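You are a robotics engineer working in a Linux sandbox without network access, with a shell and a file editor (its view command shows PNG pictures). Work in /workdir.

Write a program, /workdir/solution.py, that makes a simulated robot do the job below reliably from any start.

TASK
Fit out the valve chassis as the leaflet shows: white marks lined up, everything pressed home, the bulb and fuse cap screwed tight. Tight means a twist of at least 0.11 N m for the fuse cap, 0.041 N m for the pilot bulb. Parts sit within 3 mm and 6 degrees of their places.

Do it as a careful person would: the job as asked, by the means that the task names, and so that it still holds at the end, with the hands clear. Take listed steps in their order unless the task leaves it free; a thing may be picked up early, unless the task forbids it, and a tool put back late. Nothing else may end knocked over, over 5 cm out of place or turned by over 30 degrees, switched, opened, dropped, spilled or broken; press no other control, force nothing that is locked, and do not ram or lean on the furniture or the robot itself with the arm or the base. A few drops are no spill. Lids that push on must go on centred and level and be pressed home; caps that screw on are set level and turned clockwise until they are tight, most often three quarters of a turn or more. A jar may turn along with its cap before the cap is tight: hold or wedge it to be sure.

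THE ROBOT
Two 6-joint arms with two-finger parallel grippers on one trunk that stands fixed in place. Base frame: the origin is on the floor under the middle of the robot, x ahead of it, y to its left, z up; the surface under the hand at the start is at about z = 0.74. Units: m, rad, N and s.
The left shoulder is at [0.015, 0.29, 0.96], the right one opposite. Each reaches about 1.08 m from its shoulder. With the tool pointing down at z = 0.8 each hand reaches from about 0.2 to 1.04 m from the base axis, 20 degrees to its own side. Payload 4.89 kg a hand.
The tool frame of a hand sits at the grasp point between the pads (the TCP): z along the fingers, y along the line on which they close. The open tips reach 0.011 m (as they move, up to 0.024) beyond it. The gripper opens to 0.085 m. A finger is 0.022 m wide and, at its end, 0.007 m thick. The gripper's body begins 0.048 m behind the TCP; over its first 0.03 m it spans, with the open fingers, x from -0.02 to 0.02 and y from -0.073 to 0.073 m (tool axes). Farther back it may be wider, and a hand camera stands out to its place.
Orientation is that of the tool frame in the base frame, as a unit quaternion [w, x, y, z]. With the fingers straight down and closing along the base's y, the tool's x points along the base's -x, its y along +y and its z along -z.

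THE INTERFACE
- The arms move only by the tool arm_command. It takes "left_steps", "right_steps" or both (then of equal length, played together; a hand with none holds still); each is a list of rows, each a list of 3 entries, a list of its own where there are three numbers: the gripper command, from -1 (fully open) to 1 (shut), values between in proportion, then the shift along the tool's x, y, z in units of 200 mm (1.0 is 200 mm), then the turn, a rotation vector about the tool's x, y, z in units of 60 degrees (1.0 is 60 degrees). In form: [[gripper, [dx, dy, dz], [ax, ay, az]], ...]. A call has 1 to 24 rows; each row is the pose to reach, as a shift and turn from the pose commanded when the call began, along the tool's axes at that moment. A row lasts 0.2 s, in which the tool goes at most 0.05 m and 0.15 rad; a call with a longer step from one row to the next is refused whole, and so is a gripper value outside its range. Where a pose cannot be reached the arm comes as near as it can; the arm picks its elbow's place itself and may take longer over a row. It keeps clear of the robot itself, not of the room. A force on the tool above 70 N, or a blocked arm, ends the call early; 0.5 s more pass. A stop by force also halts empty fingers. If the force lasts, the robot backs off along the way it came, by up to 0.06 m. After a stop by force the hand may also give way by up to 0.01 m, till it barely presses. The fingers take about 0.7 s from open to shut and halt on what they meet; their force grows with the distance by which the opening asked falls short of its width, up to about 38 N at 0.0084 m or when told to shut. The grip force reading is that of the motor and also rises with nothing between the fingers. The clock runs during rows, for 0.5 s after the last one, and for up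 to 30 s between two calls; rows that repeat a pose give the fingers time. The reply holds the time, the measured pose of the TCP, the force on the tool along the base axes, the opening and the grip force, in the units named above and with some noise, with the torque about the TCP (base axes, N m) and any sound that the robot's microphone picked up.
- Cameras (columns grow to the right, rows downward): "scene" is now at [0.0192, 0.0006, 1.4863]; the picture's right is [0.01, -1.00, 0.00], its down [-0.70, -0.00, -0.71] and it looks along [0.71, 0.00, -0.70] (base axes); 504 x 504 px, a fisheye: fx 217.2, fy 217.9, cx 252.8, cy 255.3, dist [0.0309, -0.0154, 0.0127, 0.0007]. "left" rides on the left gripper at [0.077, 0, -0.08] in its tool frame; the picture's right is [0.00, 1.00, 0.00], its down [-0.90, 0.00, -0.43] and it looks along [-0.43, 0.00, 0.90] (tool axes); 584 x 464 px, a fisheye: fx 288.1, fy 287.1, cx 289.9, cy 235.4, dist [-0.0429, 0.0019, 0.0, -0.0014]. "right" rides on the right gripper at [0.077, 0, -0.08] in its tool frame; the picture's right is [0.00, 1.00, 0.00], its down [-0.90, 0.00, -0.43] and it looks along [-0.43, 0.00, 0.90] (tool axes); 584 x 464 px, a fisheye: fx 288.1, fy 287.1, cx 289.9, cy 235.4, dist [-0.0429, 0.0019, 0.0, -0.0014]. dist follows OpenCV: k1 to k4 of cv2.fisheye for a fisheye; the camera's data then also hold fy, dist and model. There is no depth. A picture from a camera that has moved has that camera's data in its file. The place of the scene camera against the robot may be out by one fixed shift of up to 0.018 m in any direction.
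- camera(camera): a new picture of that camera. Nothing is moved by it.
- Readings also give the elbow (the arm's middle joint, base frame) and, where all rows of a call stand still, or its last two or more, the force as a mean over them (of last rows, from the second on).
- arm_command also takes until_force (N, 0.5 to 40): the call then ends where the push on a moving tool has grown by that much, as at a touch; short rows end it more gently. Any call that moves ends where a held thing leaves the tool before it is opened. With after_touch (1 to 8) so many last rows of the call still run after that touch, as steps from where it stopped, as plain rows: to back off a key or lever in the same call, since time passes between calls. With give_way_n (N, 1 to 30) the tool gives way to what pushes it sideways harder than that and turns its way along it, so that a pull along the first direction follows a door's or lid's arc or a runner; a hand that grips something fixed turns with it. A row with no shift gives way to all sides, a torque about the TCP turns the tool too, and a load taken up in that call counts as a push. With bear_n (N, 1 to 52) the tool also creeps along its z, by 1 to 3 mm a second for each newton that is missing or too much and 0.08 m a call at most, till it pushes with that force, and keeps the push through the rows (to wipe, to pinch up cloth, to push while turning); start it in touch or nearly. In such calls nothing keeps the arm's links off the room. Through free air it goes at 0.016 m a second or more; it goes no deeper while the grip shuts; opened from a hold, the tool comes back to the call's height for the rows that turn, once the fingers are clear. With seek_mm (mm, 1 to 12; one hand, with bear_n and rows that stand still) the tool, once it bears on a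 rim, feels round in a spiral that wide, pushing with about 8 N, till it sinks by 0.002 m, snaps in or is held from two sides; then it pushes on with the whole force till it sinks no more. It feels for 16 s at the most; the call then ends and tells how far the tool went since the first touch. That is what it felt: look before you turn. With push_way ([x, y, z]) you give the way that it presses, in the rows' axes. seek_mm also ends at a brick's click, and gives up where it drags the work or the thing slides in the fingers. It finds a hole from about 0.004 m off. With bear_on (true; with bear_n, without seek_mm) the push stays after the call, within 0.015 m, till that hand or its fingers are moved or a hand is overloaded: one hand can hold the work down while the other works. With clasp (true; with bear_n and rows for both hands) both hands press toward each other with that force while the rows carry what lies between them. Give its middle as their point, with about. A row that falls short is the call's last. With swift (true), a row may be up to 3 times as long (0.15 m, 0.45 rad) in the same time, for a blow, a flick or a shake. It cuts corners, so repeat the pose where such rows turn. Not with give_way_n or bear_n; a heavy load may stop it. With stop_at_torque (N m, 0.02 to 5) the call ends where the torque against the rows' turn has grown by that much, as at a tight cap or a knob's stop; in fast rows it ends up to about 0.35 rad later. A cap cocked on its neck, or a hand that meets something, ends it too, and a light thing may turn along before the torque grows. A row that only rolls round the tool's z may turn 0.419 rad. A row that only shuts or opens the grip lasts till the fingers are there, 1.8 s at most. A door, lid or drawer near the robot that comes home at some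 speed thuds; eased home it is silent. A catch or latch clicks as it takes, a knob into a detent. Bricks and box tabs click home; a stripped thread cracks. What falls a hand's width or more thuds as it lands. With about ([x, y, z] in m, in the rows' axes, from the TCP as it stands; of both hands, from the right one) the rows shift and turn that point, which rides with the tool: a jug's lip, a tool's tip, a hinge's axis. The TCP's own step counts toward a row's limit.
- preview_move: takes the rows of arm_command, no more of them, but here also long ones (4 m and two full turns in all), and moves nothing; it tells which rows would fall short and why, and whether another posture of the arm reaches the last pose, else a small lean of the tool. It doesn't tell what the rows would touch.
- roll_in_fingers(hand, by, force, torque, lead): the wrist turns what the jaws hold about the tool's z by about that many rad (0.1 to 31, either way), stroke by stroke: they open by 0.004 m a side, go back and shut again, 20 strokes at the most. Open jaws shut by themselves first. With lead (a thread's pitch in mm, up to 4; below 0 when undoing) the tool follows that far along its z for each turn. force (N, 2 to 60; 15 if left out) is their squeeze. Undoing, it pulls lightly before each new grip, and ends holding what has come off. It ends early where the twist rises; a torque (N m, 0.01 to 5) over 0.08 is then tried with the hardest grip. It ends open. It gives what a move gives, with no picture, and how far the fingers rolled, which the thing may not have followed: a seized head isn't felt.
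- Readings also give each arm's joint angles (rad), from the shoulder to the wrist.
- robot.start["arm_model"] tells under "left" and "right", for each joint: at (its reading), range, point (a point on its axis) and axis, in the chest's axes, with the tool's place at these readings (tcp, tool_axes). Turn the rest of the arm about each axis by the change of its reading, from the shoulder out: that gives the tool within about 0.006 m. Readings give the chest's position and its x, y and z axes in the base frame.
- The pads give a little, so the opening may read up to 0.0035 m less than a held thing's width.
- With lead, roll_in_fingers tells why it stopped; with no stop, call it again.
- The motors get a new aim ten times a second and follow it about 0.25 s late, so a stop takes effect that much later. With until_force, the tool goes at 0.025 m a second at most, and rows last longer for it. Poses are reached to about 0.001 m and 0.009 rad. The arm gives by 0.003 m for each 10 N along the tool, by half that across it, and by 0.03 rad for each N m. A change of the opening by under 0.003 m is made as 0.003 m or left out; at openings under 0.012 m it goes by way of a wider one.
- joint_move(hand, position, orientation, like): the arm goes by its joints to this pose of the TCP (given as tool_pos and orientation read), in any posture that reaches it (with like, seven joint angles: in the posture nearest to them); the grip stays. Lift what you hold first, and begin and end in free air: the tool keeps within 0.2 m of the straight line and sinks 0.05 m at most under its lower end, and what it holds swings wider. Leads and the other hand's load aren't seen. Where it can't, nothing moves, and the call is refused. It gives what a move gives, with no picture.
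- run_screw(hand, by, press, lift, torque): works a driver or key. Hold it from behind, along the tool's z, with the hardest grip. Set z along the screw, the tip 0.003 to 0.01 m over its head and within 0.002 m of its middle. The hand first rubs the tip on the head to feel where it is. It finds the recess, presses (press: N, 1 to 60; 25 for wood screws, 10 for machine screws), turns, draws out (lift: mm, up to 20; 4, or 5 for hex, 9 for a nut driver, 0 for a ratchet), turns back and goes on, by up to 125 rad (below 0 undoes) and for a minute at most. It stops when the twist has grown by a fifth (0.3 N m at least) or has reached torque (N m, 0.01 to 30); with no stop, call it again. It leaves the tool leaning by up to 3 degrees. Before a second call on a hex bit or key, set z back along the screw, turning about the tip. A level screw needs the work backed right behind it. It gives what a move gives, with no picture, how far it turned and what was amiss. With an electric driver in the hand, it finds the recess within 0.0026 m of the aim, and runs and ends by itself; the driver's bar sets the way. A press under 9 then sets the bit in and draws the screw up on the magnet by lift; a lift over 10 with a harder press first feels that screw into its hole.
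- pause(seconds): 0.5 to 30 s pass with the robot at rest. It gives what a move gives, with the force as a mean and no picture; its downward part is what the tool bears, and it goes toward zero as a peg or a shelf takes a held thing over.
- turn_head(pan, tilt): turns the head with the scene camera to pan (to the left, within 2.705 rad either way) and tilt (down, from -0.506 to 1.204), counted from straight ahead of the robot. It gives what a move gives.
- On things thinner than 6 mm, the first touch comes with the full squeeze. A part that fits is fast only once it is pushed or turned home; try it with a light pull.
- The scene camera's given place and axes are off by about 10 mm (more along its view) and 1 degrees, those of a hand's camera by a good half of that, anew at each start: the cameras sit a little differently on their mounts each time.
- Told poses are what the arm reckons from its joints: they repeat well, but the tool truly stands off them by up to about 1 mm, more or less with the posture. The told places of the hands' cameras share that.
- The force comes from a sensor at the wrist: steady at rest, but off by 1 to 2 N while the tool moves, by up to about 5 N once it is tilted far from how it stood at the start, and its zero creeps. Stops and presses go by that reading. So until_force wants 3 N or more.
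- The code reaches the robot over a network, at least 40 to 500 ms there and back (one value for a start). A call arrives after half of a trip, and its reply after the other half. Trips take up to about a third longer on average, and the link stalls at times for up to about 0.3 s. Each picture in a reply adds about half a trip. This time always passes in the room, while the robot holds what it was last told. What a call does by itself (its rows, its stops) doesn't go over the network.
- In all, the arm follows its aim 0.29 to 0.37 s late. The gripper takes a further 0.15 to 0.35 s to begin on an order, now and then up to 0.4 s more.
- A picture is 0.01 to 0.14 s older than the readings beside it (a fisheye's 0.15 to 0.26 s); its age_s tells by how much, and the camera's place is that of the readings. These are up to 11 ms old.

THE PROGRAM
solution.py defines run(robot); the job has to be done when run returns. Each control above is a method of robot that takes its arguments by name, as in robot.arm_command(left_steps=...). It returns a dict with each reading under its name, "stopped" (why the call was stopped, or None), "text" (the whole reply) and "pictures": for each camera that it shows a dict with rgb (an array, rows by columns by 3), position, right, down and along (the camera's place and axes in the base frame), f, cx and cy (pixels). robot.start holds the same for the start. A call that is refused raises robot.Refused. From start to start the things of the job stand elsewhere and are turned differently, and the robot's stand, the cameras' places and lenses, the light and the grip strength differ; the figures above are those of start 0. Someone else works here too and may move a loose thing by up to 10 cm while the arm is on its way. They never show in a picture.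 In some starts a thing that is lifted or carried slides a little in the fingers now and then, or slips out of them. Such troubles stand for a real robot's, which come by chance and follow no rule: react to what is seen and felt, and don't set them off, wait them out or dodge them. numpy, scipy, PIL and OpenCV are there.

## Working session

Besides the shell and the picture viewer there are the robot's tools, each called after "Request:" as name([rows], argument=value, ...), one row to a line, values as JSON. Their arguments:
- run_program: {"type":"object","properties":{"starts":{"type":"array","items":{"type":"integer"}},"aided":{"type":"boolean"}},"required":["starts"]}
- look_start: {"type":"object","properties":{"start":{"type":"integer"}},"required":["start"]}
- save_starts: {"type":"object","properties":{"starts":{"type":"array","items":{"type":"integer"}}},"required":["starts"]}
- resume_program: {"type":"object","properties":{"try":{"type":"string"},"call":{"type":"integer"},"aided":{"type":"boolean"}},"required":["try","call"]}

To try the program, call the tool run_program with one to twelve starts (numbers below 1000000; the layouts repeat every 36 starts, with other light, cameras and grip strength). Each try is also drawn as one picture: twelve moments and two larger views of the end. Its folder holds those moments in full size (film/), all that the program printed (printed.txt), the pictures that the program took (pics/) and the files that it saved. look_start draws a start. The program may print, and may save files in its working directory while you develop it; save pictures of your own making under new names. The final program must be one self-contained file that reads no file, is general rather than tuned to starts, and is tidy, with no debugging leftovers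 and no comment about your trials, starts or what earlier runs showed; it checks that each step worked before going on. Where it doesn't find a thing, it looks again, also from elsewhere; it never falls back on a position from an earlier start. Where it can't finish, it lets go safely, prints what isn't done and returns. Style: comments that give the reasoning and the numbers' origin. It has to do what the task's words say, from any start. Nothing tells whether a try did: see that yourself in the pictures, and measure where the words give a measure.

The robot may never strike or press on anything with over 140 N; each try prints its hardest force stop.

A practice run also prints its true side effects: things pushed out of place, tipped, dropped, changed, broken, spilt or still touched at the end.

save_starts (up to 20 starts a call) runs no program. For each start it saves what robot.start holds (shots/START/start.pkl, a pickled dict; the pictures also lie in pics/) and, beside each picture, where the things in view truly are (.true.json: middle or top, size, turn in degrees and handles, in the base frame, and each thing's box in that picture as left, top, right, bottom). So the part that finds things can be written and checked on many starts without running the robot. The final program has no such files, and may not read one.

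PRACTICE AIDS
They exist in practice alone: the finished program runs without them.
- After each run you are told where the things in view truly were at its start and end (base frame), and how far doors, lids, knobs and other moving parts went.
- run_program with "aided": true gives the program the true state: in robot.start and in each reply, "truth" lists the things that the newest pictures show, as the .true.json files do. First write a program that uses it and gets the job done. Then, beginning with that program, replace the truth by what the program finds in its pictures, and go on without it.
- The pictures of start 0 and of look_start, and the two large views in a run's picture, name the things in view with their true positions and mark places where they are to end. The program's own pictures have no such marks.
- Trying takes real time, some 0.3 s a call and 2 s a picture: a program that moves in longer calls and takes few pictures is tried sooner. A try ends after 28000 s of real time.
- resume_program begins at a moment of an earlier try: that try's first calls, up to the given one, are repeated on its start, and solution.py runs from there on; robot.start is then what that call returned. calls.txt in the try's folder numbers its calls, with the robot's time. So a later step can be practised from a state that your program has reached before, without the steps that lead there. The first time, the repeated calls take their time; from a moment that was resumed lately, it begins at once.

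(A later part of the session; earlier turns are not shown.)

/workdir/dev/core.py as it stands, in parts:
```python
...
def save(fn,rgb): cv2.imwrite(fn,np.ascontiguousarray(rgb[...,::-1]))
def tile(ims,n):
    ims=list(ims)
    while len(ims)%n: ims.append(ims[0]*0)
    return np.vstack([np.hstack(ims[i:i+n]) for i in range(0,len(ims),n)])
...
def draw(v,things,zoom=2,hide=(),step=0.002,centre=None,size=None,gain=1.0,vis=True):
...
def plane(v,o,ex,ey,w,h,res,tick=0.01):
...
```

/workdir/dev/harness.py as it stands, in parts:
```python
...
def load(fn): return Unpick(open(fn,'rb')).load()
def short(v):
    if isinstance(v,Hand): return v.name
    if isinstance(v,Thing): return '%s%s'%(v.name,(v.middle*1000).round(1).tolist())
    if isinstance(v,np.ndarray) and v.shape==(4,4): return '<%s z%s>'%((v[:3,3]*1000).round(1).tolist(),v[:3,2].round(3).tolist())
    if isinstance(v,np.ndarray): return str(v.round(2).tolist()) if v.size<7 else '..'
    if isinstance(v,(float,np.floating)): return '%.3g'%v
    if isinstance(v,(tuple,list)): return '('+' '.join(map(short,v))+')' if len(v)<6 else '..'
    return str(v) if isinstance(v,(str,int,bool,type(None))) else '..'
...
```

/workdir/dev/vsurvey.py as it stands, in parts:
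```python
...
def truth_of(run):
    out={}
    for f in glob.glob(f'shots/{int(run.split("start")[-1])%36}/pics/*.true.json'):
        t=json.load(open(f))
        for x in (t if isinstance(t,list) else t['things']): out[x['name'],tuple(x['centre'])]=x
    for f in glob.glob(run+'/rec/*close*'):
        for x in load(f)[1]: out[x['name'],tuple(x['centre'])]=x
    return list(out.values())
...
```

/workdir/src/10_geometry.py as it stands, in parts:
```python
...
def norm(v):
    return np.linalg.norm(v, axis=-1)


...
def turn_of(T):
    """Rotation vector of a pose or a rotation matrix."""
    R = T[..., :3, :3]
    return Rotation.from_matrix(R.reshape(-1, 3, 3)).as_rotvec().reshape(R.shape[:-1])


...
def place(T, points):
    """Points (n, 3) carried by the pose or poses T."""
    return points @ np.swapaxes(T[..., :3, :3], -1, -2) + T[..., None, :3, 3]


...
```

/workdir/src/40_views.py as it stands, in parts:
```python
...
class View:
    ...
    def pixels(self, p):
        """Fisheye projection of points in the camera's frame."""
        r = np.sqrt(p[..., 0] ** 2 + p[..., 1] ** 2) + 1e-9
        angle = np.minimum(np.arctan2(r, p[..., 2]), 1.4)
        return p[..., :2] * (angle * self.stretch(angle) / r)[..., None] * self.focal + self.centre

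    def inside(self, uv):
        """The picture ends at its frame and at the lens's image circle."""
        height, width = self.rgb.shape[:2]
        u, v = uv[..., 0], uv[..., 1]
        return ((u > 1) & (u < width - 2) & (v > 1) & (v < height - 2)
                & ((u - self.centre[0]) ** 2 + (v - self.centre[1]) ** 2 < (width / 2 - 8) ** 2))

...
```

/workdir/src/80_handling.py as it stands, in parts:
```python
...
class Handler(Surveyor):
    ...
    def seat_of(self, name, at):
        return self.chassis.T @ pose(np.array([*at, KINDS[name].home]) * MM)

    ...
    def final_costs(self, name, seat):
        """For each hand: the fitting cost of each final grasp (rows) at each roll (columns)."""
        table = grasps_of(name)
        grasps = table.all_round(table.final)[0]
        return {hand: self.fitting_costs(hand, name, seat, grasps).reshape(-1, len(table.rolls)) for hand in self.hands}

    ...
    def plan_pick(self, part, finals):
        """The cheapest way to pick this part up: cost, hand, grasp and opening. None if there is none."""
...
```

```bash
cd /workdir; cat src/45_colours.py src/50_finding.py
```

```text
# ---------------------------------------------------------------- finding things by their colours
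# Each material as the cameras see it once the picture is scaled to give the bench its usual
# colour: a shaded and a lit sample, and the scatter about the line between them (in log units).

BENCH_COLOUR = np.array([70.0, 90.0, 115.0])
COLOURS = {
    "room": ((70, 78, 78), (190, 195, 190), 0.12),
    "robot": ((10, 10, 10), (90, 90, 90), 0.15),
    "bench": ((54, 70, 90), (89, 112, 141), 0.035),
    "wood": ((140, 114, 77), (209, 173, 121), 0.035),
    "hole": ((18, 10, 3), (83, 65, 39), 0.092),
    "deck": ((115, 121, 115), (246, 250, 249), 0.035),
    "side": ((20, 28, 36), (73, 81, 84), 0.059),
    "socket": ((37, 28, 23), (94, 84, 81), 0.054),
    "paper": ((60, 60, 56), (270, 262, 250), 0.06),
    "black": ((8, 9, 10), (57, 61, 63), 0.075),
    "dark": ((2, 3, 3), (57, 66, 74), 0.094),
    "red": ((71, 15, 12), (155, 73, 66), 0.166),
    "maroon": ((18, -1, -1), (77, 17, 16), 0.244),
    "yellow": ((96, 73, 30), (232, 185, 93), 0.140),
    "blue": ((10, 27, 81), (64, 92, 174), 0.138),
    "copper": ((40, 17, 7), (255, 147, 64), 0.244),
    "label": ((110, 50, 20), (255, 250, 240), 0.25),
    "glass": ((17, 21, 23), (87, 89, 93), 0.111),
    "mirror": ((15, 19, 24), (112, 120, 126), 0.128),
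    "pins": ((38, 39, 39), (164, 167, 170), 0.101),
    "silver": ((80, 87, 89), (253, 255, 258), 0.046),
    "steel": ((77, 63, 44), (223, 214, 202), 0.051),
    "brass": ((131, 101, 31), (300, 273, 133), 0.122),
    "opal": ((120, 123, 113), (272, 271, 255), 0.038),
    "ivory": ((89, 87, 72), (332, 321, 281), 0.047),
    "lacquer": ((109, 11, 8), (207, 74, 71), 0.181),
    "brown": ((14, 8, 6), (135, 107, 74), 0.191),
}
COLOUR = {name: i for i, name in enumerate(COLOURS)}
LEVELS = 56
# The most that a pixel can tell against a material: little, if it shows what is behind or around it.
DOUBT = np.array([{"glass": -0.5, "mirror": -0.3, "pins": -1.0}.get(name, -2.5) for name in COLOURS], np.float32)


def log_colour(rgb):
    return np.log(np.asarray(rgb, float) + 10)


@lru_cache(maxsize=None)
def colour_tables():
    """Log likelihood of each colour code for each material, as a thing's own and as its background.

    The tails are heavy (Student's t), for highlights and print. A background may also be
    covered by any other thing, so that a neighbour's pixels favour no one."""
    low, high = log_colour([0, 300])
    codes = np.stack(grid(*[np.linspace(low, high, LEVELS)] * 3), 1)
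    own = []
    for shaded, lit, scatter in COLOURS.values():
        shaded, lit = log_colour(shaded), log_colour(lit)
        cov = np.outer(lit - shaded, lit - shaded) / 7 + np.eye(3) * scatter ** 2
        d = codes - (shaded + lit) / 2
        own.append(-0.5 * np.log(np.linalg.det(cov)) - 4 * np.log1p(np.sum(d @ np.linalg.inv(cov) * d, 1) / 5))
    own = np.array(own, np.float32)
    return own, np.log(0.85 * np.exp(own) + 0.15 * np.exp(own).mean(0))


@lru_cache(maxsize=4)
def ray_grid(size, focal, centre, dist):
    """The ray of each block of 2 x 2 pixels, in the camera's frame."""
    v, u = grid(np.arange(0.5, size[0], 2), np.arange(0.5, size[1], 2))
    d = (np.stack([u, v], 1) - centre) / focal
    angles = np.linspace(0, 1.4, 200)
    angle = np.interp(norm(d), angles * np.polyval([*dist[::-1], 1], angles ** 2), angles)
    return np.c_[unit(d) * np.sin(angle)[:, None], np.cos(angle)].astype(np.float32)


class Sight:
    """A view set against the things known so far: for each pixel, what should lie there and how far off."""

    def __init__(self, view, things, with_room=False):
        self.view, self.eye, self.things = view, view.camera[:3, 3], []
        self.height, self.width = view.rgb.shape[:2]
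        self.rays = ray_grid(view.rgb.shape[:2], tuple(view.focal), tuple(view.centre),
                             tuple(view.dist)) @ view.camera[:3, :3].T.astype(np.float32)
        v, u = grid(np.arange(0, self.height, 2), np.arange(0, self.width, 2))
        self.depth = np.where(view.inside(np.stack([u, v], 1)), 9.0, 0.0).astype(np.float32)
        self.material = np.full(len(self.depth), COLOUR["room"], np.uint8)
        for thing in view.body:
            self.add(thing, 2.5 * MM)
        for thing in things:
            self.add(thing, (-5 if thing.name == "bench" else 0.5) * MM)
        if not with_room:
            self.depth[self.material == COLOUR["room"]] = 0
        # Exposure and colour cast differ from picture to picture; the blue bench tells both.
        rgb = view.rgb[::2, ::2].reshape(-1, 3).astype(float)
        open_bench = (self.material == COLOUR["bench"]) & (self.depth > 0) & (self.depth < 0.7)
        blue = rgb[open_bench & (rgb[:, 2] > 1.25 * rgb[:, 0] + 5) & (rgb[:, 2] < 2.4 * rgb[:, 0])]
        gain = BENCH_COLOUR / np.median(blue, 0) if len(blue) > 300 else np.ones(3)
        low, high = log_colour([0, 300])
        smooth = cv2.GaussianBlur(view.rgb.astype(np.float32), (0, 0), 0.6)
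        steps = np.rint((log_colour(smooth * gain) - low) / (high - low) * (LEVELS - 1)).clip(0, LEVELS - 1)
        self.code = (steps @ [LEVELS ** 2, LEVELS, 1]).astype(np.int32).ravel()

    def add(self, thing, grow=0.0):
        self.things.append(thing)
        for solid, near, depth in thing.hits(self.eye, self.rays, grow):
            front = depth < self.depth[near]
            self.depth[near[front]], self.material[near[front]] = depth[front], COLOUR[solid.colour]

    def evidence(self, p, colours):
        """For points in the camera's frame: whether they show, and the log odds of those materials there."""
        uv = self.view.pixels(p) + 0.5
        u = uv[..., 0].astype(np.int32).clip(0, self.width - 1)
        v = uv[..., 1].astype(np.int32).clip(0, self.height - 1)
        block, code = (v >> 1) * (self.width // 2) + (u >> 1), self.code[v * self.width + u]
        own, background = colour_tables()
        shows = np.sqrt(np.einsum("...i,...i", p, p)) < self.depth[block] + 3 * MM
        return shows, (own[colours, code] - background[self.material[block], code]).clip(-2.5, 2.0)

    def weigh(self, shape, T, samples):
        """The solid angle that each sample of the shape's skin fills at the poses T, and its evidence."""
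        points, normals, colours = (a[:samples] for a in shape.skin[:3])
        seen_from = (inv(self.view.camera) @ T).astype(np.float32)
        p = place(seen_from, points)
        facing = -np.einsum("...i,...i", p, normals @ np.swapaxes(seen_from[..., :3, :3], -1, -2))
        shows, odds = self.evidence(p, colours)
        area = shape.skin[3] / len(points)
        return np.maximum(facing, 0) * shows * area / np.einsum("...i,...i", p, p) ** 1.5, np.maximum(odds, DOUBT[colours])

    def faces(self, point):
        return bool(self.view.inside(self.view.pixels(place(inv(self.view.camera), point[None])))[0])


def merit(sights, shape, T, samples):
    """Sum of the evidence over all pixels that the shape would cover."""
    return sum(np.sum(np.prod(s.weigh(shape, T, samples), 0), -1) for s in sights)


def likeness(sights, shape, T):
    """Mean evidence over the shape (up to 2; over 1 for the right thing), and the pixels that it rests on."""
    weights, odds = np.concatenate([s.weigh(shape, T, 1500) for s in sights], -1)
    return float(weights @ odds / max(weights.sum(), 1e-9)), float(weights.sum() * sights[0].view.focal[0] ** 2)


def halo(sights, shape, T):
    """Mean evidence just outside the shape's outline: high where it is only a piece of something larger."""
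    points, normals, colours = (a[:1500] for a in shape.skin[:3])
    total, count = 0.0, 1e-9
    for sight in sights:
        seen_from = inv(sight.view.camera) @ T
        p = place(seen_from, points + 4 * MM * normals)
        grazing = np.abs(np.sum(unit(p) * (normals @ seen_from[:3, :3].T), 1)) < 0.3
        shows, odds = sight.evidence(p, colours)
        weight = grazing * shows / np.sum(p * p, 1)
        total, count = total + weight @ odds, count + weight.sum()
    return total / count


def climb(value, x, spread, rounds, batch=48):
    """Cross-entropy search for a maximum near x: sample, keep the best, narrow."""
    x, spread = np.array(x, float), np.array(spread, float)
    for _ in range(rounds):
        xs = x + spread * RANDOM.standard_normal((batch, len(x)))
        xs[0] = x
        best = xs[np.argsort(value(xs))[-batch // 6:]]
        x, spread = best.mean(0), 0.5 * spread + 0.5 * best.std(0)
    return x


class Ground:
    """A map of the bench in 2 mm cells: the height of what a part can rest on."""
    CORNER, CELL, SIZE = np.array([0.25, -0.85]), 2 * MM, (480, 850)

    def __init__(self, things):
        self.height = np.full(self.SIZE, BENCH_TOP, np.float32)
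        self.known = np.zeros(self.SIZE, np.uint8)
        solids = [(thing.T @ solid.T, solid) for thing in things for solid in thing.shape.solids
                  if thing.name in ("bench", "rack", "board", "chassis")]
        for T, solid in sorted(solids, key=lambda s: s[0][2, 3] + s[1].half[2]):
            # A little smaller than it is, so that a part beside it isn't taken to rest on it.
            rim = level(np.arange(12) * 30 * DEG) + Z if solid.radii else CORNERS[[1, 5, 7, 3]]
            rim = place(T, rim * np.maximum(solid.half - [2 * MM, 2 * MM, 0], 0))
            outline = np.rint((rim[:, :2] - self.CORNER) / self.CELL).astype(np.int32)[:, ::-1]
            cv2.fillConvexPoly(self.height, outline, float(rim[0, 2]))
            cv2.fillConvexPoly(self.known, outline, 1)

    def under(self, points):
        cell = np.rint((points[..., :2] - self.CORNER) / self.CELL).astype(int)
        return self.height[cell[..., 0].clip(0, self.SIZE[0] - 1), cell[..., 1].clip(0, self.SIZE[1] - 1)]

    def chart(self, sights, colours, lift, every, near=None):
        """Mean evidence for any of some materials at a height over each few cells, and the places of those cells."""
        rows, columns = np.mgrid[:self.SIZE[0]:every, :self.SIZE[1]:every]
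        points = np.dstack([np.dstack([rows, columns]) * self.CELL + self.CORNER, self.height[rows, columns] + lift])
        wanted = self.known[rows, columns] > 0
        if near is not None:
            wanted &= norm(points[..., :2] - near[0][:2]) < near[1]
        total, count = np.zeros((2, wanted.sum()))
        for sight in sights:
            p = place(inv(sight.view.camera), points[wanted]).astype(np.float32)
            shows, odds = sight.evidence(p, np.array([[COLOUR[name]] for name in colours.split()]))
            weight = shows * np.minimum(0.3 / norm(p), 1) ** 2
            total, count = total + weight * odds.max(0), count + weight
        chart = np.full(rows.shape, -1.0)
        chart[wanted] = (total - 0.2) / (count + 0.2)
        return chart, points


class Clue(NamedTuple):
    """How to start looking for a thing: a patch of these colours, this far along it and of this radius (mm)."""
    colours: str
    along: float
    radius: float


# In the order of search: large and plainly coloured things first, so that their pixels are
# accounted for before smaller things of like colour are looked for.
CLUES = {
    "capacitor": Clue("blue", 55, 16), "coil": Clue("copper", 49, 16), "rectifier": Clue("red", 22, 16),
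    "small valve": Clue("yellow", 22, 14), "can": Clue("silver", 40, 19), "output valve": Clue("black", 22, 16),
    "tuning knob": Clue("ivory brass", 9, 16), "hood": Clue("lacquer maroon", 17, 10),
    "small knob": Clue("brown brass", 9, 12), "bulb": Clue("opal", 17, 6), "fuse cap": Clue("black", 10, 10),
    "fuse": Clue("steel", 22, 3),
}
FURNITURE = {"chassis": Clue("deck", 40, 90), "rack": Clue("wood", 20, 90), "board": Clue("wood", 16, 90),
             "leaflet": Clue("paper", 0, 60)}


def peaks(chart, points, width, count):
    smooth = ndimage.gaussian_filter(chart, width / 2)
    top = (smooth == ndimage.maximum_filter(smooth, int(2 * width) + 3)) & (smooth > -0.6)
    return points[top][np.argsort(-smooth[top])[:count]]


def find_bench(views):
    """The bench top: the smallest rectangle round the large blue patches."""
    sights = [Sight(v, [ENDLESS_BENCH]) for v in views]
    for sight in sights:
        sight.material[sight.material == COLOUR["bench"]] = COLOUR["room"]
    chart, points = Ground([ENDLESS_BENCH]).chart(sights, "bench", 0.0, 3)
    patches, _ = ndimage.label(ndimage.binary_opening(ndimage.gaussian_filter(chart, 1) > -0.5, iterations=2))
    if not patches.any():
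        return None
    sizes = np.bincount(patches[patches > 0])
    bench = points[sizes[patches] > 0.1 * sizes.max()]
    centre, size, angle = cv2.minAreaRect(bench[:, :2].astype(np.float32))
    x, y = np.array(size) / 2 / MM
    return Thing("bench", Shape(box("bench", (-x, x), (-y, y), (-30, 0))),
                 pose([*centre, BENCH_TOP], turn(Z * angle * DEG)))


ENDLESS_BENCH = Thing("bench", Shape(box("bench", (-500, 2000), (-2000, 2000), (-300, 0))), pose(Z * BENCH_TOP))


def upright(x):
    """Pose on the bench from x, y and heading."""
    return pose(np.insert(x[..., :2], 2, BENCH_TOP, -1), turn(x[..., 2:3] * Z))


def find_furniture(sights, ground, name):
    """The best upright pose of a large thing, or None."""
    shape, clue = SHAPES[name], FURNITURE[name]

    # The leaflet is read from the robot's side; the square boards repeat each quarter turn.
    headings = np.arange(*{"leaflet": (-45, 46), "chassis": (0, 360)}.get(name, (0, 90)), 15) * DEG
    chart, points = ground.chart(sights, clue.colours, clue.along * MM, 5)
    starts = []
    for spot in peaks(chart, points, clue.radius / 10, 4):
        wide = 0.21 if name == "leaflet" else 0.03
        xs = np.stack(grid(*(c + np.arange(-wide, wide + MM, 0.03) for c in spot[:2]), headings), 1)
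        values = merit(sights, shape, upright(xs), 400)
        starts += [xs[i] for i in np.argsort(-values)[:2]]
        starts.append(starts[-2] + [0, 0, np.pi * (name == "chassis")])
    found = [climb(lambda x: merit(sights, shape, upright(x), 500), x, [0.02, 0.02, 0.12], 5) for x in starts]
    if not found:
        return None
    x = found[np.argmax(merit(sights, shape, upright(np.array(found)), 2000))]
    # The sockets repeat each 62 mm along the chassis, so a pose that is one socket off fits rather well too.
    steps = (0, -0.062, 0.062) if name == "chassis" else (0,)
    found = upright(np.array([climb(lambda x: merit(sights, shape, upright(x), 2000), x + step * level(x[2]),
                                    [0.006, 0.006, 0.04], 6) for step in steps]))
    T = found[np.argmax(merit(sights, shape, found, 3000))]
    return Thing(name, shape, T) if likeness(sights, shape, T)[0] > 0.2 else None


def swung(name, T, x):
    """The part at T, shifted by x[:3] and turned about its clue by a heading, a pitch and a roll."""
    pivot = pose(Z * CLUES[name].along * MM)
    T = T @ pivot
    across = unit(np.cross(Z, T[..., :3, 2] + 1e-9 * X))
    R = turn(x[..., 3:4] * Z) @ turn(x[..., 4:5] * across) @ T[..., :3, :3] @ turn(x[..., 5:6] * Z)
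    return pose(T[..., :3, 3] + x[..., :3], R) @ inv(pivot)


def headroom(name, ground, T):
    """How far the part could be let down before it meets the ground."""
    points = place(T, SHAPES[name].hull)
    return (points[..., 2] - ground.under(points)).min(-1)


def rested(name, ground, T):
    return pose(np.multiply.outer(-headroom(name, ground, T), Z)) @ T


def lies_plainly(name, ground, T):
    """Whether the part stands on an end, or lies flat on the ground, rather than leaning on something."""
    return abs(T[2, 2]) > 0.99 or abs(T[2, 2]) < 0.12 and abs(headroom(name, ground, T)) < 3 * MM


def fitness(sights, ground, name, T, samples, plainly):
    """The merit of each pose, less what speaks against a part's coming to rest so."""
    shape = SHAPES[name]
    worth = merit(sights, shape, T, samples)
    if plainly:
        # Things come to lie with their weight low: each 0.4 mm of height costs a hundredth of the merit.
        doubt = (T[:, 2, 3] + 0.45 * length_of(name) * T[:, 2, 2]) / 0.04 * (np.abs(T[:, 2, 2]) < 0.99).all()
    else:
        points = place(T, shape.skin[0][:100])
        doubt = 4 * np.mean(points[..., 2] < ground.under(points) - MM, 1)
    return worth - np.abs(worth).max() * doubt


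def adjusted(sights, ground, name, T, scale, samples, plainly):
    """The pose near T whose colours fit the sights best; if plainly, one that lies low on the ground."""
    tilted, reach = abs(T[2, 2]) < 0.99, (CLUES[name].radius / 4 + 1) * MM
    spread = scale * np.array([reach, reach, reach * (not plainly), 0.2, 0.15, 0.15 * (name == "coil")])
    spread[3:5] *= [tilted or name == "coil", tilted or not plainly]

    def poses(x):
        # What stands keeps its height: it may stand in a hole.
        return rested(name, ground, swung(name, T, x)) if plainly and tilted else swung(name, T, x)

    return poses(climb(lambda x: fitness(sights, ground, name, poses(x), samples, plainly), np.zeros(6), spread,
                       5 if plainly else 7, 36))


class Find(NamedTuple):
    """A part's pose, with what speaks for it."""
    T: np.ndarray
    like: float  # see likeness
    pixels: float
    around: float  # see halo
    support: float  # the share of its outline that lies on edges
    plainly: bool

    @property
    def worth(self):
        return self.like - 0.7 * max(self.around + 0.5, 0)

    def rank(self, name):
        radius = CLUES[name].radius
        if self.worth < 0.5 or self.pixels < 8 * radius:
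            return 0.0
        return ((self.like - 0.4 * self.around) * min(self.pixels, 400 * radius) ** 0.25
                * (0.3 + self.support) * (1.0 if self.plainly else 0.85))


def weighed(sights, name, T, support=0.0, plainly=True):
    return Find(T, *likeness(sights, SHAPES[name], T), halo(sights, SHAPES[name], T), support, plainly)


def sharpened(sights, ground, name, T):
    """The pose near T that fits the part's edges; T itself where they are unclear."""
    plainly, pivot = lies_plainly(name, ground, T), pose(Z * length_of(name) / 2)

    def changed(x):
        return pose(x[:3] + (T @ pivot)[:3, 3], turn(x[3:]) @ T[:3, :3]) @ inv(pivot)

    tilt = 0.1 if not plainly else 0.02 if abs(T[2, 2]) < 0.99 else 1e-3
    near = [t for t in sights[0].things if t.name not in ("bench", "hand", "link") and t.gap(T[:3, 3], 0.15) < 0.15]
    fit = fit_edges([s.view for s in sights], SHAPES[name], lambda x, view: (view.camera, changed(x)),
                    [1.5 * MM, 1.5 * MM, (0.2 if plainly else 1.5) * MM, tilt, tilt, 0.05], 1, (4, 2.5, 1.5), 2 * MM, near)
    support = fit.support.mean()
    return weighed(sights, name, changed(fit.x) if support > 0.4 else T, support, plainly)


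def best_at(sights, ground, name, spot):
    """The likeliest pose of a part whose clue is at the spot, or None."""
    shape, clue, finds = SHAPES[name], CLUES[name], []

    def attitudes(pitches, lifts=(0,)):
        pitch, heading, lift, along = grid(pitches, np.arange(0, 360, 22.5), lifts, [1, 0.6, 1.4])
        return (pose(spot + np.outer(lift, Z)) @ spin(Z, heading * DEG) @ spin(Y, pitch * DEG)
                @ pose(-np.outer(along * clue.along * MM, Z)))

    # The fuse comes standing in a well of its board, 12 mm deep.
    plain = rested(name, ground, attitudes([90, 0, 180]))
    if name == "fuse":
        plain = np.concatenate([plain[:96], pose(-Z * 0.012) @ plain[48:49]])
    for tries, plainly in ((plain, True), (attitudes([30, 50, 70, 110, 130], (0, 0.01)), False)):
        values, along = fitness(sights, ground, name, tries, 150, plainly), tries[:, :3, 2]
        for _ in range(3):
            best = values.argmax()
            values[along @ along[best] > 0.6] = -np.inf
            T = adjusted(sights, ground, name, tries[best], 1, 200, plainly)
            if likeness(sights, shape, T)[0] < 0.3:
                break
            finds.append(sharpened(sights, ground, name, adjusted(sights, ground, name, T, 0.4, 600, plainly)))
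    finds = [find for find in finds if find.rank(name) > 0 and has_room(name, find.T, sights[0].things)]
    return max(finds, key=lambda find: find.rank(name), default=None)


def nearest(sights, spot):
    return sorted((s for s in sights if s.faces(spot)), key=lambda s: norm(s.eye - spot))[:4]


def has_room(name, T, things):
    """Two things can't be in one place. The board is left out, as its wells aren't in its shape."""
    points = place(T, SHAPES[name].skin[0][:200])
    return not any(np.mean(t.gap(points, 0.0) < -3 * MM) > 0.05 for t in things if t.name != "board")


def find_parts(sights, ground, name, count, near=None):
    """Up to count parts of this kind. Each is entered in the sights, so that nothing is found twice."""
    size = CLUES[name].radius * MM
    every, found, best = 1 if size < 8 * MM else 2, [], {}
    while len(found) < count:
        for lift in (size, 0.018) if name == "fuse" else (size,):
            chart, points = ground.chart(sights, CLUES[name].colours, lift, every, near)
            for spot in peaks(chart, points, size / (every * ground.CELL), 2 * (count - len(found)) + 4):
                if tuple(spot) not in best and nearest(sights, spot):
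                    best[tuple(spot)] = best_at(nearest(sights, spot), ground, name, spot)
        find = max(filter(None, best.values()), key=lambda find: find.rank(name), default=None)
        if find is None:
            break
        found.append(Thing(name, SHAPES[name], find.T))
        for sight in sights:
            sight.add(found[-1], 1.5 * MM)
        # A part just found changes what is left to explain around it.
        best = {spot: find for spot, find in best.items() if found[-1].gap(np.array(spot), 1.0) > length_of(name)}
    return found


def moved(T, x):
    """A standing thing's pose, shifted by x[:3] and turned about its own upright by x[3]."""
    return pose(x[..., :3]) @ T @ spin(Z, x[..., 3])


def fitted_upright(views, thing, things, spread=(0.003, 0.003, 1e-5, 0.03), slide=3):
    """A standing thing's pose by its edges, and the share of them that the views bear out."""
    fit = fit_edges(views, thing.shape, lambda x, view: (view.camera, moved(thing.T, x)), spread, slide,
                    others=[t for t in things if t is not thing and t.name != "bench"])
    return moved(thing.T, fit.x), fit.support.mean()


def calibrate(views, chassis):
    """The true mount of one hand's camera, and the chassis as that arm reckons it, from rolled views.

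    A camera may sit 15 mm off its told place, which is some 20 pixels here: so the first slide is long."""
    mount, T = inv(views[0].tool) @ views[0].camera, chassis.T
    for slide, reaches in ((28, (8, 6)), (8, (5, 3)), (2, (3, 2, 1.5))):
        fit = fit_edges(views, chassis.shape, lambda x, view: (view.tool @ mount @ nudge(x[4:]), moved(T, x)),
                        [0.006, 0.006, 0.0001, 0.03] + [0.006] * 3 + [0.01] * 3, slide, reaches)
        mount, T = mount @ nudge(fit.x[4:]), moved(T, fit.x)
    return mount, T, fit.support
```

```bash
cd /workdir; export OMP_NUM_THREADS=1 OPENBLAS_NUM_THREADS=1; cat dev/vsurvey.py | head -40; ls runs/015_start4 runs/015_start4/rec runs/015_start2/rec; cat > tmp/t1.py <<'E'
import sys; sys.path.insert(0,'/workdir/dev')
from harness import *
import glob
for s in (2,4,0):
    fs=sorted(glob.glob('runs/015_start%d/rec/*'%s)); 
    st=[f for f in fs if 'state' in f]
    c=load(st[-1]) if st else load([f for f in fs if 'find_missing' in f][0])[0]
    print(s,[short(p.T) for p in c.loose if p.name=='fuse'], [short(t.T) for t in c.things if t.name=='board'])
    seat=c.seat_of('fuse',FUSE_HOLDER); fin=c.final_costs('fuse',seat); print({h.name:f.min() for h,f in fin.items()})
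    for p in c.loose:
        if p.name=='fuse':
            pl=c.plan_pick(p,fin); print(pl and (pl[0],pl[1].name,short(pl[2]),pl[3]))
t=grasps_of('fuse'); print(len(t.tools), t.final.sum())
E
python tmp/t1.py
```

```text
import sys,glob; sys.path.insert(0,'/workdir/dev')
from harness import *
TN={"capacitor":"smoothing capacitor","coil":"coil module","rectifier":"rectifier valve","can":"screening can","hood":"bulb hood","bulb":"pilot bulb","fuse":"long fuse"}
def truth_of(run):
    out={}
    for f in glob.glob(f'shots/{int(run.split("start")[-1])%36}/pics/*.true.json'):
        t=json.load(open(f))
        for x in (t if isinstance(t,list) else t['things']): out[x['name'],tuple(x['centre'])]=x
    for f in glob.glob(run+'/rec/*close*'):
        for x in load(f)[1]: out[x['name'],tuple(x['centre'])]=x
    return list(out.values())
def redo(run):
    c,views=load(sorted(glob.glob(run+'/rec/*find_missing*'))[0]); c.ground=Ground(c.things); S=[Sight(v,c.things) for v in views]; log=[]
    f0=core.find_parts
    def fp(sights,ground,name,count,*a,**k):
        before=[(s.depth.copy(),s.material.copy(),list(s.things)) for s in sights]; r=f0(sights,ground,name,count,*a,**k); after=[(s.depth,s.material,s.things) for s in sights]
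        for s,b in zip(sights,before): s.depth,s.material,s.things=b
        for p in r: p.marks=sharpened(nearest(sights,p.middle),ground,name,p.T)
        for s,b in zip(sights,after): s.depth,s.material,s.things=b
        return r
    core.find_parts=fp; t=time.time(); c.find_missing(S); core.find_parts=f0; return c,S,time.time()-t
def one(run):
    only=os.environ.get('K'); c,S,t=redo(run); truth=truth_of(run); o=[]; row=[]
    for p in c.loose:
        tt=[x for x in truth if x['name']==TN.get(p.name,p.name)]; e=''; bad=p.marks.worth<0.9; pitch=np.degrees(np.arccos(np.clip(p.T[2,2],-1,1)))
        if len(tt)>=c.wanted[p.name]:
            x=min(tt,key=lambda x:norm(x['centre']-p.middle)); d=norm(x['centre']-p.middle)*1000; e=' e%.0f p%.0f/%.0f'%(d,pitch,x['tilt']); bad|=d>5.5 or abs(pitch-x['tilt'])>6
        elif 'knob' in p.name or p.name=='hood': e=' p%.0f'%pitch; bad|=pitch>100
        if bad or os.environ.get('ALL'): o.append('%s %.1f/%.1f/%.2f%s'%(p.name,p.marks.like,p.marks.around,p.marks.support,e))
        if (length_of(p.name)<0.04 and only=='small') or (only=='bad' and bad) or (only and p.name in only.split(',')) or not only:
            s=min((s for s in S if s.faces(p.middle) and likeness([s],p.shape,p.T)[1]>10),key=lambda s:norm(s.eye-p.middle)); z=2 if length_of(p.name)<0.04 else 1
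            row.append(draw(s.view,[p],zoom=z,step=0.003,centre=p.middle,size=(110,110),gain=1.3))
    pickle.dump([(p.name,p.T,tuple(p.marks)[1:]) for p in c.loose],open(run+'/found.pkl','wb'))
    return '%s %.0fs %s %s'%(run[5:],t,list((c.wanted-Counter(p.name for p in c.loose)).elements()) or '',' | '.join(o)),row
if __name__=='__main__':
    import multiprocessing as mp
    with mp.Pool(2) as P: R=P.map(one,sys.argv[1:],1)
    for r in R: print(r[0])
    ims=sum([r[1] for r in R],[])
    if ims: save('tmp/a.png',tile(ims,int(os.environ.get('N',14))))
runs/015_start2/rec:
0016_calibrate.pkl
0029_calibrate.pkl
0050_find_missing.pkl
0050_state.pkl
0059_close.pkl

runs/015_start4:
calls.txt
film
film.png
found.pkl
log.txt
pics
printed.txt
rec
solution.py

runs/015_start4/rec:
0016_calibrate.pkl
0029_calibrate.pkl
0050_find_missing.pkl
0050_state.pkl
0061_close.pkl
2 ['<[798.9, -268.7, 759.1] z[0.276, 0.961, -0.003]>'] ['<[773.3, -329.6, 740.0] z[0.0, 0.0, 1.0]>']
{'left': np.float64(0.1689590123331774), 'right': np.float64(0.15144396512884417)}
None
4 ['<[632.7, -395.7, 759.2] z[-0.977, 0.187, 0.104]>'] ['<[659.0, -366.3, 740.0] z[0.0, 0.0, 1.0]>']
{'left': np.float64(0.16255870804327968), 'right': np.float64(0.14985929477435148)}
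None
0 ['<[706.8, -317.9, 744.6] z[0.0, 0.0, 1.0]>'] ['<[772.8, -380.0, 740.0] z[0.0, 0.0, 1.0]>']
{'left': np.float64(0.17322980523285564), 'right': np.float64(0.14824072372314573)}
(np.float64(0.20814989836297018), 'right', '<[0.0, 0.0, 47.4] z[0.0, 0.0, -1.0]>', np.float64(0.024))
1928 20
```

Request:
run_program(starts=[2,3,4], aided=true)

```text
start 2: the program crashed; ended at 124 s after 68 calls; force stops 0; side effects: wj lamp is still touched; picture: runs/016_start2/film.png
truly, at the start (base frame, m): valve chassis middle [0.783, -0.02, 0.787], turned -90.0 degrees; long fuse middle [0.707, -0.268, 0.76], turned -90.0 degrees; rectifier valve middle [0.958, 0.03, 0.758], turned -68.0 degrees; smoothing capacitor middle [0.627, 0.135, 0.756], turned -163.0 degrees; output valve middle [0.649, 0.426, 0.755], turned 112.0 degrees; output valve middle [0.819, 0.464, 0.755], turned 14.0 degrees; small valve middle [0.949, 0.141, 0.754], turned 31.0 degrees; small valve middle [0.61, -0.046, 0.754], turned -150.0 degrees; small valve middle [0.625, 0.047, 0.754], turned 63.0 degrees; coil module middle [0.976, 0.37, 0.756], turned 46.0 degrees; coil module middle [0.612, 0.271, 0.756], turned -83.0 degrees; screening can middle [0.641, -0.331, 0.766], turned 129.0 degrees; screening can middle [0.678, -0.478, 0.759], turned -57.0 degrees; screening can middle [0.782, -0.232, 0.774], turned 82.0 degrees; pilot bulb middle [0.655, -0.195, 0.746], turned 170.0 degrees; fuse cap middle [0.693, -0.398, 0.766], turned 143.0 degrees
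truly, at the end (base frame, m): valve chassis middle [0.783, -0.02, 0.787], turned -90.0 degrees; long fuse middle [0.707, -0.268, 0.76], turned -90.0 degrees; rectifier valve middle [0.958, 0.03, 0.758], turned -68.0 degrees; smoothing capacitor middle [0.627, 0.135, 0.756], turned -163.0 degrees; small valve middle [0.949, 0.141, 0.754], turned 31.0 degrees; small valve middle [0.61, -0.046, 0.754], turned -150.0 degrees; small valve middle [0.625, 0.047, 0.754], turned 63.0 degrees; coil module middle [0.976, 0.37, 0.756], turned 46.0 degrees; screening can middle [0.641, -0.331, 0.766], turned 129.0 degrees; screening can middle [0.678, -0.478, 0.759], turned -57.0 degrees; screening can middle [0.782, -0.232, 0.774], turned 82.0 degrees; pilot bulb middle [0.684, -0.194, 0.894], turned 55.0 degrees; fuse cap middle [0.693, -0.398, 0.766], turned 143.0 degrees; bulb hood middle [0.883, -0.231, 0.75], turned -145.0 degrees; small knob middle [0.919, -0.305, 0.749], turned 24.0 degrees; small knob middle [0.886, -0.466, 0.749], turned -37.0 degrees
survey 65.5 19 <[783.3, -20.2, 740.0] z[0.0, 0.0, 1.0]>
Traceback (most recent call last):
  File "solution.py", line 13, in run
    h=c.pick_up(name,finals); h,roll=c.make_ready(h,seat,finals); dump('state',c); tool=c.bring_over(h,at,roll); say(name,h.name,'lean %.0f'%np.degrees(lean_of(inv(h.grip))),short(h.grip),'F',h.force)
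                                     ~~~~~~~~~~~~^^^^^^^^^^^^^^^
  File "/workdir/dev/harness.py", line 60, in g
    try: r=f(*a,**k)
           ~^^^^^^^^
  File "/workdir/src/80_handling.py", line 340, in make_ready
    raise Trouble(f"no grasp of the {name} will do to put it in")
core.Trouble: no grasp of the bulb will do to put it in

start 3: the program crashed; ended at 189 s after 106 calls; force stops 0; side effects: none; picture: runs/016_start3/film.png
truly, at the start (base frame, m): valve chassis middle [0.68, 0.024, 0.787], turned 180.0 degrees; long fuse middle [0.624, -0.218, 0.76], turned -89.0 degrees; rectifier valve middle [0.867, 0.276, 0.759], turned -89.0 degrees; smoothing capacitor middle [0.553, 0.196, 0.756], turned -29.0 degrees; output valve middle [0.576, 0.514, 0.755], turned -175.0 degrees; output valve middle [0.879, 0.482, 0.755], turned -131.0 degrees; small valve middle [0.67, 0.183, 0.754], turned 177.0 degrees; small valve middle [0.767, 0.526, 0.754], turned 135.0 degrees; small valve middle [0.801, 0.172, 0.754], turned 55.0 degrees; coil module middle [0.566, 0.402, 0.756], turned 67.0 degrees; coil module middle [0.93, 0.359, 0.756], turned 130.0 degrees; screening can middle [0.521, -0.315, 0.759], turned -27.0 degrees; screening can middle [0.916, -0.289, 0.759], turned -30.0 degrees; screening can middle [0.532, -0.245, 0.758], turned -62.0 degrees; pilot bulb middle [0.963, -0.212, 0.746], turned -9.0 degrees; fuse cap middle [0.637, -0.335, 0.766], turned 25.0 degrees
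truly, at the end (base frame, m): valve chassis middle [0.68, 0.024, 0.787], turned 180.0 degrees; long fuse middle [0.624, -0.218, 0.76], turned -89.0 degrees; rectifier valve middle [0.867, 0.276, 0.759], turned -89.0 degrees; smoothing capacitor middle [0.553, 0.196, 0.756], turned -29.0 degrees; output valve middle [0.576, 0.514, 0.755], turned -175.0 degrees; output valve middle [0.879, 0.482, 0.755], turned -131.0 degrees; small valve middle [0.67, 0.183, 0.754], turned 177.0 degrees; small valve middle [0.767, 0.526, 0.754], turned 135.0 degrees; small valve middle [0.801, 0.172, 0.754], turned 55.0 degrees; coil module middle [0.566, 0.402, 0.756], turned 67.0 degrees; coil module middle [0.93, 0.359, 0.756], turned 130.0 degrees; screening can middle [0.916, -0.289, 0.759], turned -30.0 degrees; screening can middle [0.532, -0.245, 0.758], turned -62.0 degrees; pilot bulb middle [0.963, -0.212, 0.746], turned -9.0 degrees; fuse cap middle [0.637, -0.335, 0.766], turned 25.0 degrees; bulb hood middle [0.703, -0.328, 0.766], turned 171.0 degrees
survey 58.1 19 <[679.8, 24.4, 740.0] z[0.0, 0.0, 1.0]>
small knob right lean 0 <[0.1, 0.0, 34.9] z[-0.001, 0.003, -1.0]> F [0.5 0.7 0.3]
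touch0 h2.3 F [0.7 1.  1.2] Mz 0.010 w24.8 []
2.2:4 2.2:6 2.2:8 2.1:12 2.1:14 2.1:18 2.0:20 1.9:23 1.2:24S
top 62.1 [] [0.68 0.09] 184.3
Traceback (most recent call last):
  File "solution.py", line 13, in run
    h=c.pick_up(name,finals); h,roll=c.make_ready(h,seat,finals); dump('state',c); tool=c.bring_over(h,at,roll); say(name,h.name,'lean %.0f'%np.degrees(lean_of(inv(h.grip))),short(h.grip),'F',h.force)
  File "/workdir/dev/harness.py", line 60, in g
    try: r=f(*a,**k)
           ~^^^^^^^^
  File "/workdir/src/80_handling.py", line 115, in pick_up
    (_, hand, grasp, _), part = self.choose(name, finals)
                                ~~~~~~~~~~~^^^^^^^^^^^^^^
  File "/workdir/src/80_handling.py", line 111, in choose
    raise Trouble(f"no {name} lies where a hand can take it")
core.Trouble: no small knob lies where a hand can take it

start 4: the program crashed; ended at 81 s after 50 calls; force stops 0; side effects: none; picture: runs/016_start4/film.png
truly, at the start (base frame, m): valve chassis middle [0.683, -0.07, 0.787], turned -90.0 degrees; long fuse middle [0.59, -0.307, 0.76], turned -88.0 degrees; rectifier valve middle [0.835, 0.097, 0.758], turned 56.0 degrees; smoothing capacitor middle [0.56, 0.304, 0.756], turned 11.0 degrees; output valve middle [0.852, 0.287, 0.755], turned -128.0 degrees; output valve middle [0.525, 0.232, 0.755], turned 52.0 degrees; small valve middle [0.644, 0.407, 0.754], turned 48.0 degrees; small valve middle [0.841, -0.069, 0.754], turned 122.0 degrees; small valve middle [0.535, 0.054, 0.754], turned 11.0 degrees; coil module middle [0.74, 0.37, 0.76], turned 82.0 degrees; coil module middle [0.552, 0.41, 0.756], turned 95.0 degrees; screening can middle [0.604, -0.365, 0.775], turned 166.0 degrees; screening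 can middle [0.824, -0.281, 0.759], turned 135.0 degrees; screening can middle [0.802, -0.417, 0.759], turned 103.0 degrees; pilot bulb middle [0.721, -0.57, 0.746], turned 100.0 degrees; fuse cap middle [0.536, -0.082, 0.75], turned 161.0 degrees
truly, at the end (base frame, m): valve chassis middle [0.683, -0.07, 0.787], turned -90.0 degrees; long fuse middle [0.59, -0.307, 0.76], turned -88.0 degrees; rectifier valve middle [0.835, 0.097, 0.758], turned 56.0 degrees; smoothing capacitor middle [0.56, 0.304, 0.756], turned 11.0 degrees; output valve middle [0.852, 0.287, 0.755], turned -128.0 degrees; output valve middle [0.525, 0.232, 0.755], turned 52.0 degrees; small valve middle [0.644, 0.407, 0.754], turned 48.0 degrees; small valve middle [0.841, -0.069, 0.754], turned 122.0 degrees; small valve middle [0.535, 0.054, 0.754], turned 11.0 degrees; coil module middle [0.74, 0.37, 0.76], turned 82.0 degrees; coil module middle [0.552, 0.41, 0.756], turned 95.0 degrees; screening can middle [0.604, -0.365, 0.775], turned 166.0 degrees; screening can middle [0.824, -0.281, 0.759], turned 135.0 degrees; screening can middle [0.802, -0.417, 0.759], turned 103.0 degrees; fuse cap middle [0.536, -0.082, 0.75], turned 161.0 degrees; small knob middle [0.661, -0.317, 0.765], turned 145.0 degrees
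survey 79.5 19 <[683.2, -69.4, 740.0] z[0.0, 0.0, 1.0]>
Traceback (most recent call last):
  File "solution.py", line 13, in run
    h=c.pick_up(name,finals); h,roll=c.make_ready(h,seat,finals); dump('state',c); tool=c.bring_over(h,at,roll); say(name,h.name,'lean %.0f'%np.degrees(lean_of(inv(h.grip))),short(h.grip),'F',h.force)
  File "/workdir/dev/harness.py", line 60, in g
    try: r=f(*a,**k)
           ~^^^^^^^^
  File "/workdir/src/80_handling.py", line 115, in pick_up
    (_, hand, grasp, _), part = self.choose(name, finals)
                                ~~~~~~~~~~~^^^^^^^^^^^^^^
  File "/workdir/src/80_handling.py", line 111, in choose
    raise Trouble(f"no {name} lies where a hand can take it")
core.Trouble: no fuse lies where a hand can take it
```

```bash
cd /workdir; export OMP_NUM_THREADS=1 OPENBLAS_NUM_THREADS=1; tail -22 runs/016_start2/log.txt | cut -c1-220; ls runs/016_start2/rec runs/016_start3/rec runs/016_start4/rec; grep -E "^#" runs/016_start3/log.txt | tail -22 | cut -c1-200; grep "# found" runs/016_start4/log.txt
```

```text
55 t104.3 1   l p[650.1, -193.5, 808.4] F[0.3, 0.2, 1.0] M[-0.04, 0.04, 0.01] w30.2 g0
56 t106.6 4 {'until_force': 6}  l p[648.1, -193.4, 768.2] F[-0.6, -0.6, 0.4] M[0.09, -0.08, 0.02] w30.2 g0
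57 t108.0 1   l p[648.2, -193.4, 768.4] F[0.2, -0.4, 1.1] M[0.06, 0.03, 0.01] w11.9 g38
58 t109.3 3   l p[648.7, -193.5, 781.2] F[-0.5, -0.3, -0.3] M[0.03, -0.08, 0.0] w11.9 g38
59 t110.7 3   l p[648.4, -193.4, 839.1] F[0.2, -1.1, -0.4] M[0.15, 0.04, -0.01] w11.9 g37
# pick_up bulb -> left cpu 0.9
# meeting left -> (<[683.7, -188.7, 887.0] z[-0.534, -0.776, -0.335]> ..) cpu 0.1
# route  -> (.. ..) cpu 0.0
60 t115.8 19   l p[676.1, -176.5, 882.3] F[0.9, 0.6, -1.6] M[-0.24, 0.28, -0.08] w11.9 g38 r p[684.5, -274.0, 916.7] F[0.6, -0.4, -0.7] M[0.1, -0.04, 0.08] w85.3 g0
61 t117.3 4   l p[695.7, -171.4, 894.5] F[1.0, 0.4, -1.9] M[-0.27, 0.29, -0.14] w11.9 g38 r p[685.6, -241.8, 910.1] F[1.1, 0.2, -0.8] M[0.06, 0.0, 0.06] w85.3 g0
62 camera right
63 t119.2 5   l p[695.7, -171.7, 894.5] F[1.0, 0.3, -1.5] M[-0.21, 0.27, -0.14] w11.9 g38
64 camera right
65 t121.7 8   l p[695.4, -171.7, 894.5] F[1.3, -0.2, -1.4] M[-0.17, 0.27, -0.21] w11.9 g37
66 camera right
67 t123.6 5   l p[695.4, -171.7, 894.6] F[1.1, 0.6, -2.0] M[-0.28, 0.29, -0.12] w11.9 g38
68 camera right
# show left -> (.. .. .. ..) cpu 0.4
# grip_in bulb -> (<[5.7, 0.1, 23.6] z[-0.999, 0.001, -0.047]> 0.59) cpu 0.5
# plan_hand_over left -> ([] []) cpu 1.2
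# plan_hand_over left -> ([] []) cpu 2.3
# make_ready TROUBLE no grasp of the bulb will do to put it in
runs/016_start2/rec:
0016_calibrate.pkl
0029_calibrate.pkl
0050_find_missing.pkl
0050_state.pkl
0052_refresh.pkl
0054_located.pkl
0054_refresh.pkl
0068_grip_in.pkl

runs/016_start3/rec:
0016_calibrate.pkl
0029_calibrate.pkl
0047_find_missing.pkl
0047_state.pkl
0049_refresh.pkl
0051_located.pkl
0051_refresh.pkl
0064_grip_in.pkl
0067_hole_contrast.pkl
0081_grip_in.pkl
0081_state.pkl
0106_fitted.pkl
0106_state.pkl

runs/016_start4/rec:
0016_calibrate.pkl
0029_calibrate.pkl
0050_find_missing.pkl
0050_state.pkl
# meeting left -> (<[610.4, -252.9, 859.7] z[0.601, -0.715, -0.359]> ..) cpu 0.1
# route  -> (.. .. ..) cpu 0.0
# show left -> (.. .. .. ..) cpu 0.5
# grip_in small knob -> (<[0.6, 0.2, 16.9] z[-0.008, -0.001, 1.0]> 0.553) cpu 0.6
# meeting left -> (<[659.0, -80.3, 925.7] z[0.903, -0.425, -0.059]> ..) cpu 0.1
# route  -> (.. ..) cpu 0.0
# hole_contrast small knob -> 0.000174 cpu 0.0
# plan_hand_over left -> (.. ..) cpu 0.1
# meeting left -> (<[601.8, -252.1, 945.2] z[0.633, -0.774, -0.025]> ..) cpu 0.1
# route  -> (.. .. ..) cpu 0.0
# hand_over left -> right cpu 0.1
# meeting right -> (<[676.2, -139.4, 875.2] z[-0.594, 0.663, -0.455]> ..) cpu 0.1
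# route  -> (.. ..) cpu 0.0
# show right -> (.. .. .. ..) cpu 0.4
# grip_in small knob -> (<[0.1, 0.0, 34.9] z[-0.001, 0.003, -1.0]> 0.6) cpu 0.6
# plan_hand_over right -> ([] []) cpu 3.5
# make_ready left -> (right 2.88) cpu 6.4
# route  -> (.. .. ..) cpu 0.0
# route  -> (.. ..) cpu 0.0
# final_costs small knob -> .. cpu 1.0
# plan_pick small knob[582.8, -259.5, 748.9] -> None cpu 0.6
# pick_up TROUBLE no small knob lies where a hand can take it
# found capacitor[561.2, 305.5, 756.1] coil[552.3, 411.8, 756.8] coil[740.5, 371.3, 756.9] rectifier[834.9, 96.9, 758.2] small valve[644.7, 408.2, 753.5] small valve[841.3, -67.2, 754.2] small valve[537.2, 55.0, 753.5] can[604.7, -364.2, 774.5] can[825.2, -280.9, 758.8] can[803.0, -416.2, 758.7] output valve[852.0, 287.9, 754.2] output valve[527.5, 234.1, 754.6] tuning knob[612.1, -513.3, 749.1] hood[527.6, -448.3, 750.1] small knob[661.0, -316.3, 764.0] small knob[508.4, -251.1, 748.6] bulb[721.6, -569.8, 746.0] fuse cap[536.2, -81.5, 750.5] fuse[599.8, -341.3, 769.6]
```

```bash
cd /workdir; export OMP_NUM_THREADS=1 OPENBLAS_NUM_THREADS=1; cat dev/vspot.py; cat > tmp/t1.py <<'E'
import sys; sys.path.insert(0,'/workdir/dev')
from harness import *
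ims=[]
for run,st,fm,pt in (('016_start4','0050_state','0050_find_missing',[0.595,-0.32,0.76]),('016_start3','0106_state','0047_find_missing',[0.583,-0.26,0.75])):
    c=load(f'runs/{run}/rec/{st}.pkl'); _,views=load(f'runs/{run}/rec/{fm}.pkl'); pt=np.array(pt)
    vs=sorted([v for v in views if v.inside(v.pixels(place(inv(v.camera),pt[None])))[0]],key=lambda v:norm(v.camera[:3,3]-pt))[:3]
    ims+=[draw(v,[t for t in c.things if t.name not in('bench','leaflet','chassis')],zoom=2,centre=pt,size=(300,260)) for v in vs]
save('tmp/a.png',tile(ims,3))
E
python tmp/t1.py
```

```text
"""vspot.py run:x,y,z ... : the 4 nearest sweep views of each spot with the found parts drawn"""
import sys,glob; sys.path.insert(0,'/workdir/dev')
from harness import *
ims=[]
for a in sys.argv[1:]:
    r,p=a.split(':'); run='runs/015_start'+r; p=np.array(eval(p))*MM; c,views=load(glob.glob(run+'/rec/*find_missing*')[0]); parts=[Thing(n,SHAPES[n],T) for n,T,m in pickle.load(open(run+'/found.pkl','rb'))]
    parts=[t for t in parts if norm(t.middle-p)<0.07]
    vs=sorted([v for v in views if v.inside(v.pixels(place(inv(v.camera),p[None])))[0]],key=lambda v:norm(v.camera[:3,3]-p))[:3]
    ims+=[draw(v,parts,zoom=1.6,centre=p,size=(230,230),gain=1.3) for v in vs]
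save('tmp/a.png',tile(ims,6))
```

View /workdir/tmp/a.png

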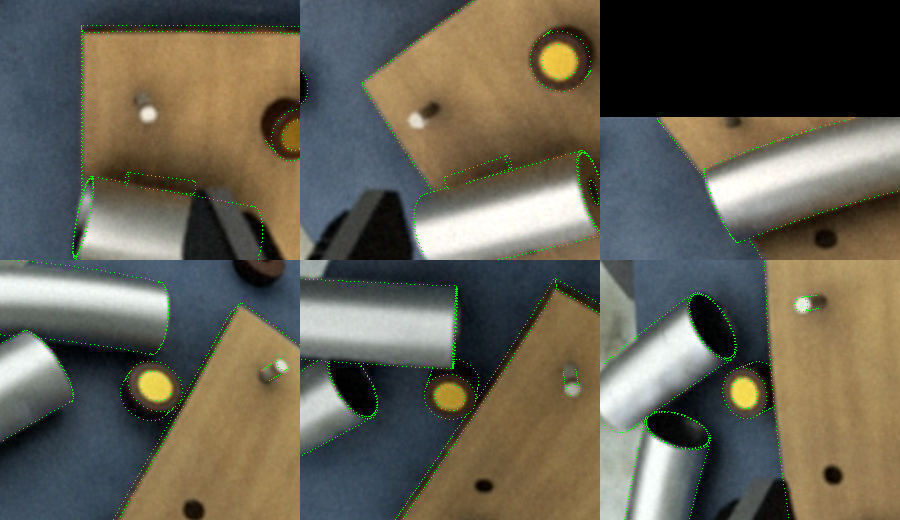

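```bash
cd /workdir; export OMP_NUM_THREADS=1 OPENBLAS_NUM_THREADS=1; cat dev/sub.py; cat > tmp/t1.py <<'E'
import sys,glob; sys.path.insert(0,'/workdir/dev')
from harness import *
from vsurvey import truth_of
ims=[]
for s in (0,1,2,4,5,6,7,8,9):
    run='runs/015_start%d'%s; c,views=load(glob.glob(run+'/rec/*find_missing*')[0]); b=[t for t in c.things if t.name=='board'][0]
    tr=[x for x in truth_of(run) if x['name']=='long fuse']
    print(s,np.degrees(turn_of(b.T)[2]).round(0),[(place(inv(b.T),np.array([x['centre']]))[0]*1000).round(1) for x in tr][:1])
    v=min(views,key=lambda v:norm(v.camera[:2,3]-b.T[:2,3]))
    ims.append(plane(v,b.T[:3,3]+Z*0.016,-b.T[:3,1],-b.T[:3,0],200,200,0.001))
save('tmp/a.png',tile(ims,5))
E
python tmp/t1.py
```

```text
def sub(f,a,b):
    f=f if '/' in f else [x for x in __import__('glob').glob('/workdir/src/'+f+'*.py')][0]
    s=open(f).read(); assert s.count(a)==1,(f,s.count(a),a[:80]); open(f,'w').write(s.replace(a,b))
def span(f,a,b,new):
    """replace from a up to (not including) b"""
    f=f if '/' in f else [x for x in __import__('glob').glob('/workdir/src/'+f+'*.py')][0]
    s=open(f).read(); i=s.index(a); j=s.index(b,i+1) if b else len(s); open(f,'w').write(s[:i]+new+s[j:])
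0 0.0 [array([-65.7,  62.1,  20. ])]
1 0.0 [array([-66.1,  61.1,  20. ])]
2 -0.0 [array([-66.5,  61.3,  20. ])]
4 92.0 [array([61.4, 67.2, 20. ])]
5 3.0 [array([-65.8,  61.4,  20. ])]
6 90.0 [array([61.6, 66.2, 20. ])]
7 -6.0 [array([-66.2,  61.5,  20. ])]
8 77.0 [array([62.5, 65.9, 20. ])]
9 0.0 [array([-65.7,  61.7,  20. ])]
```

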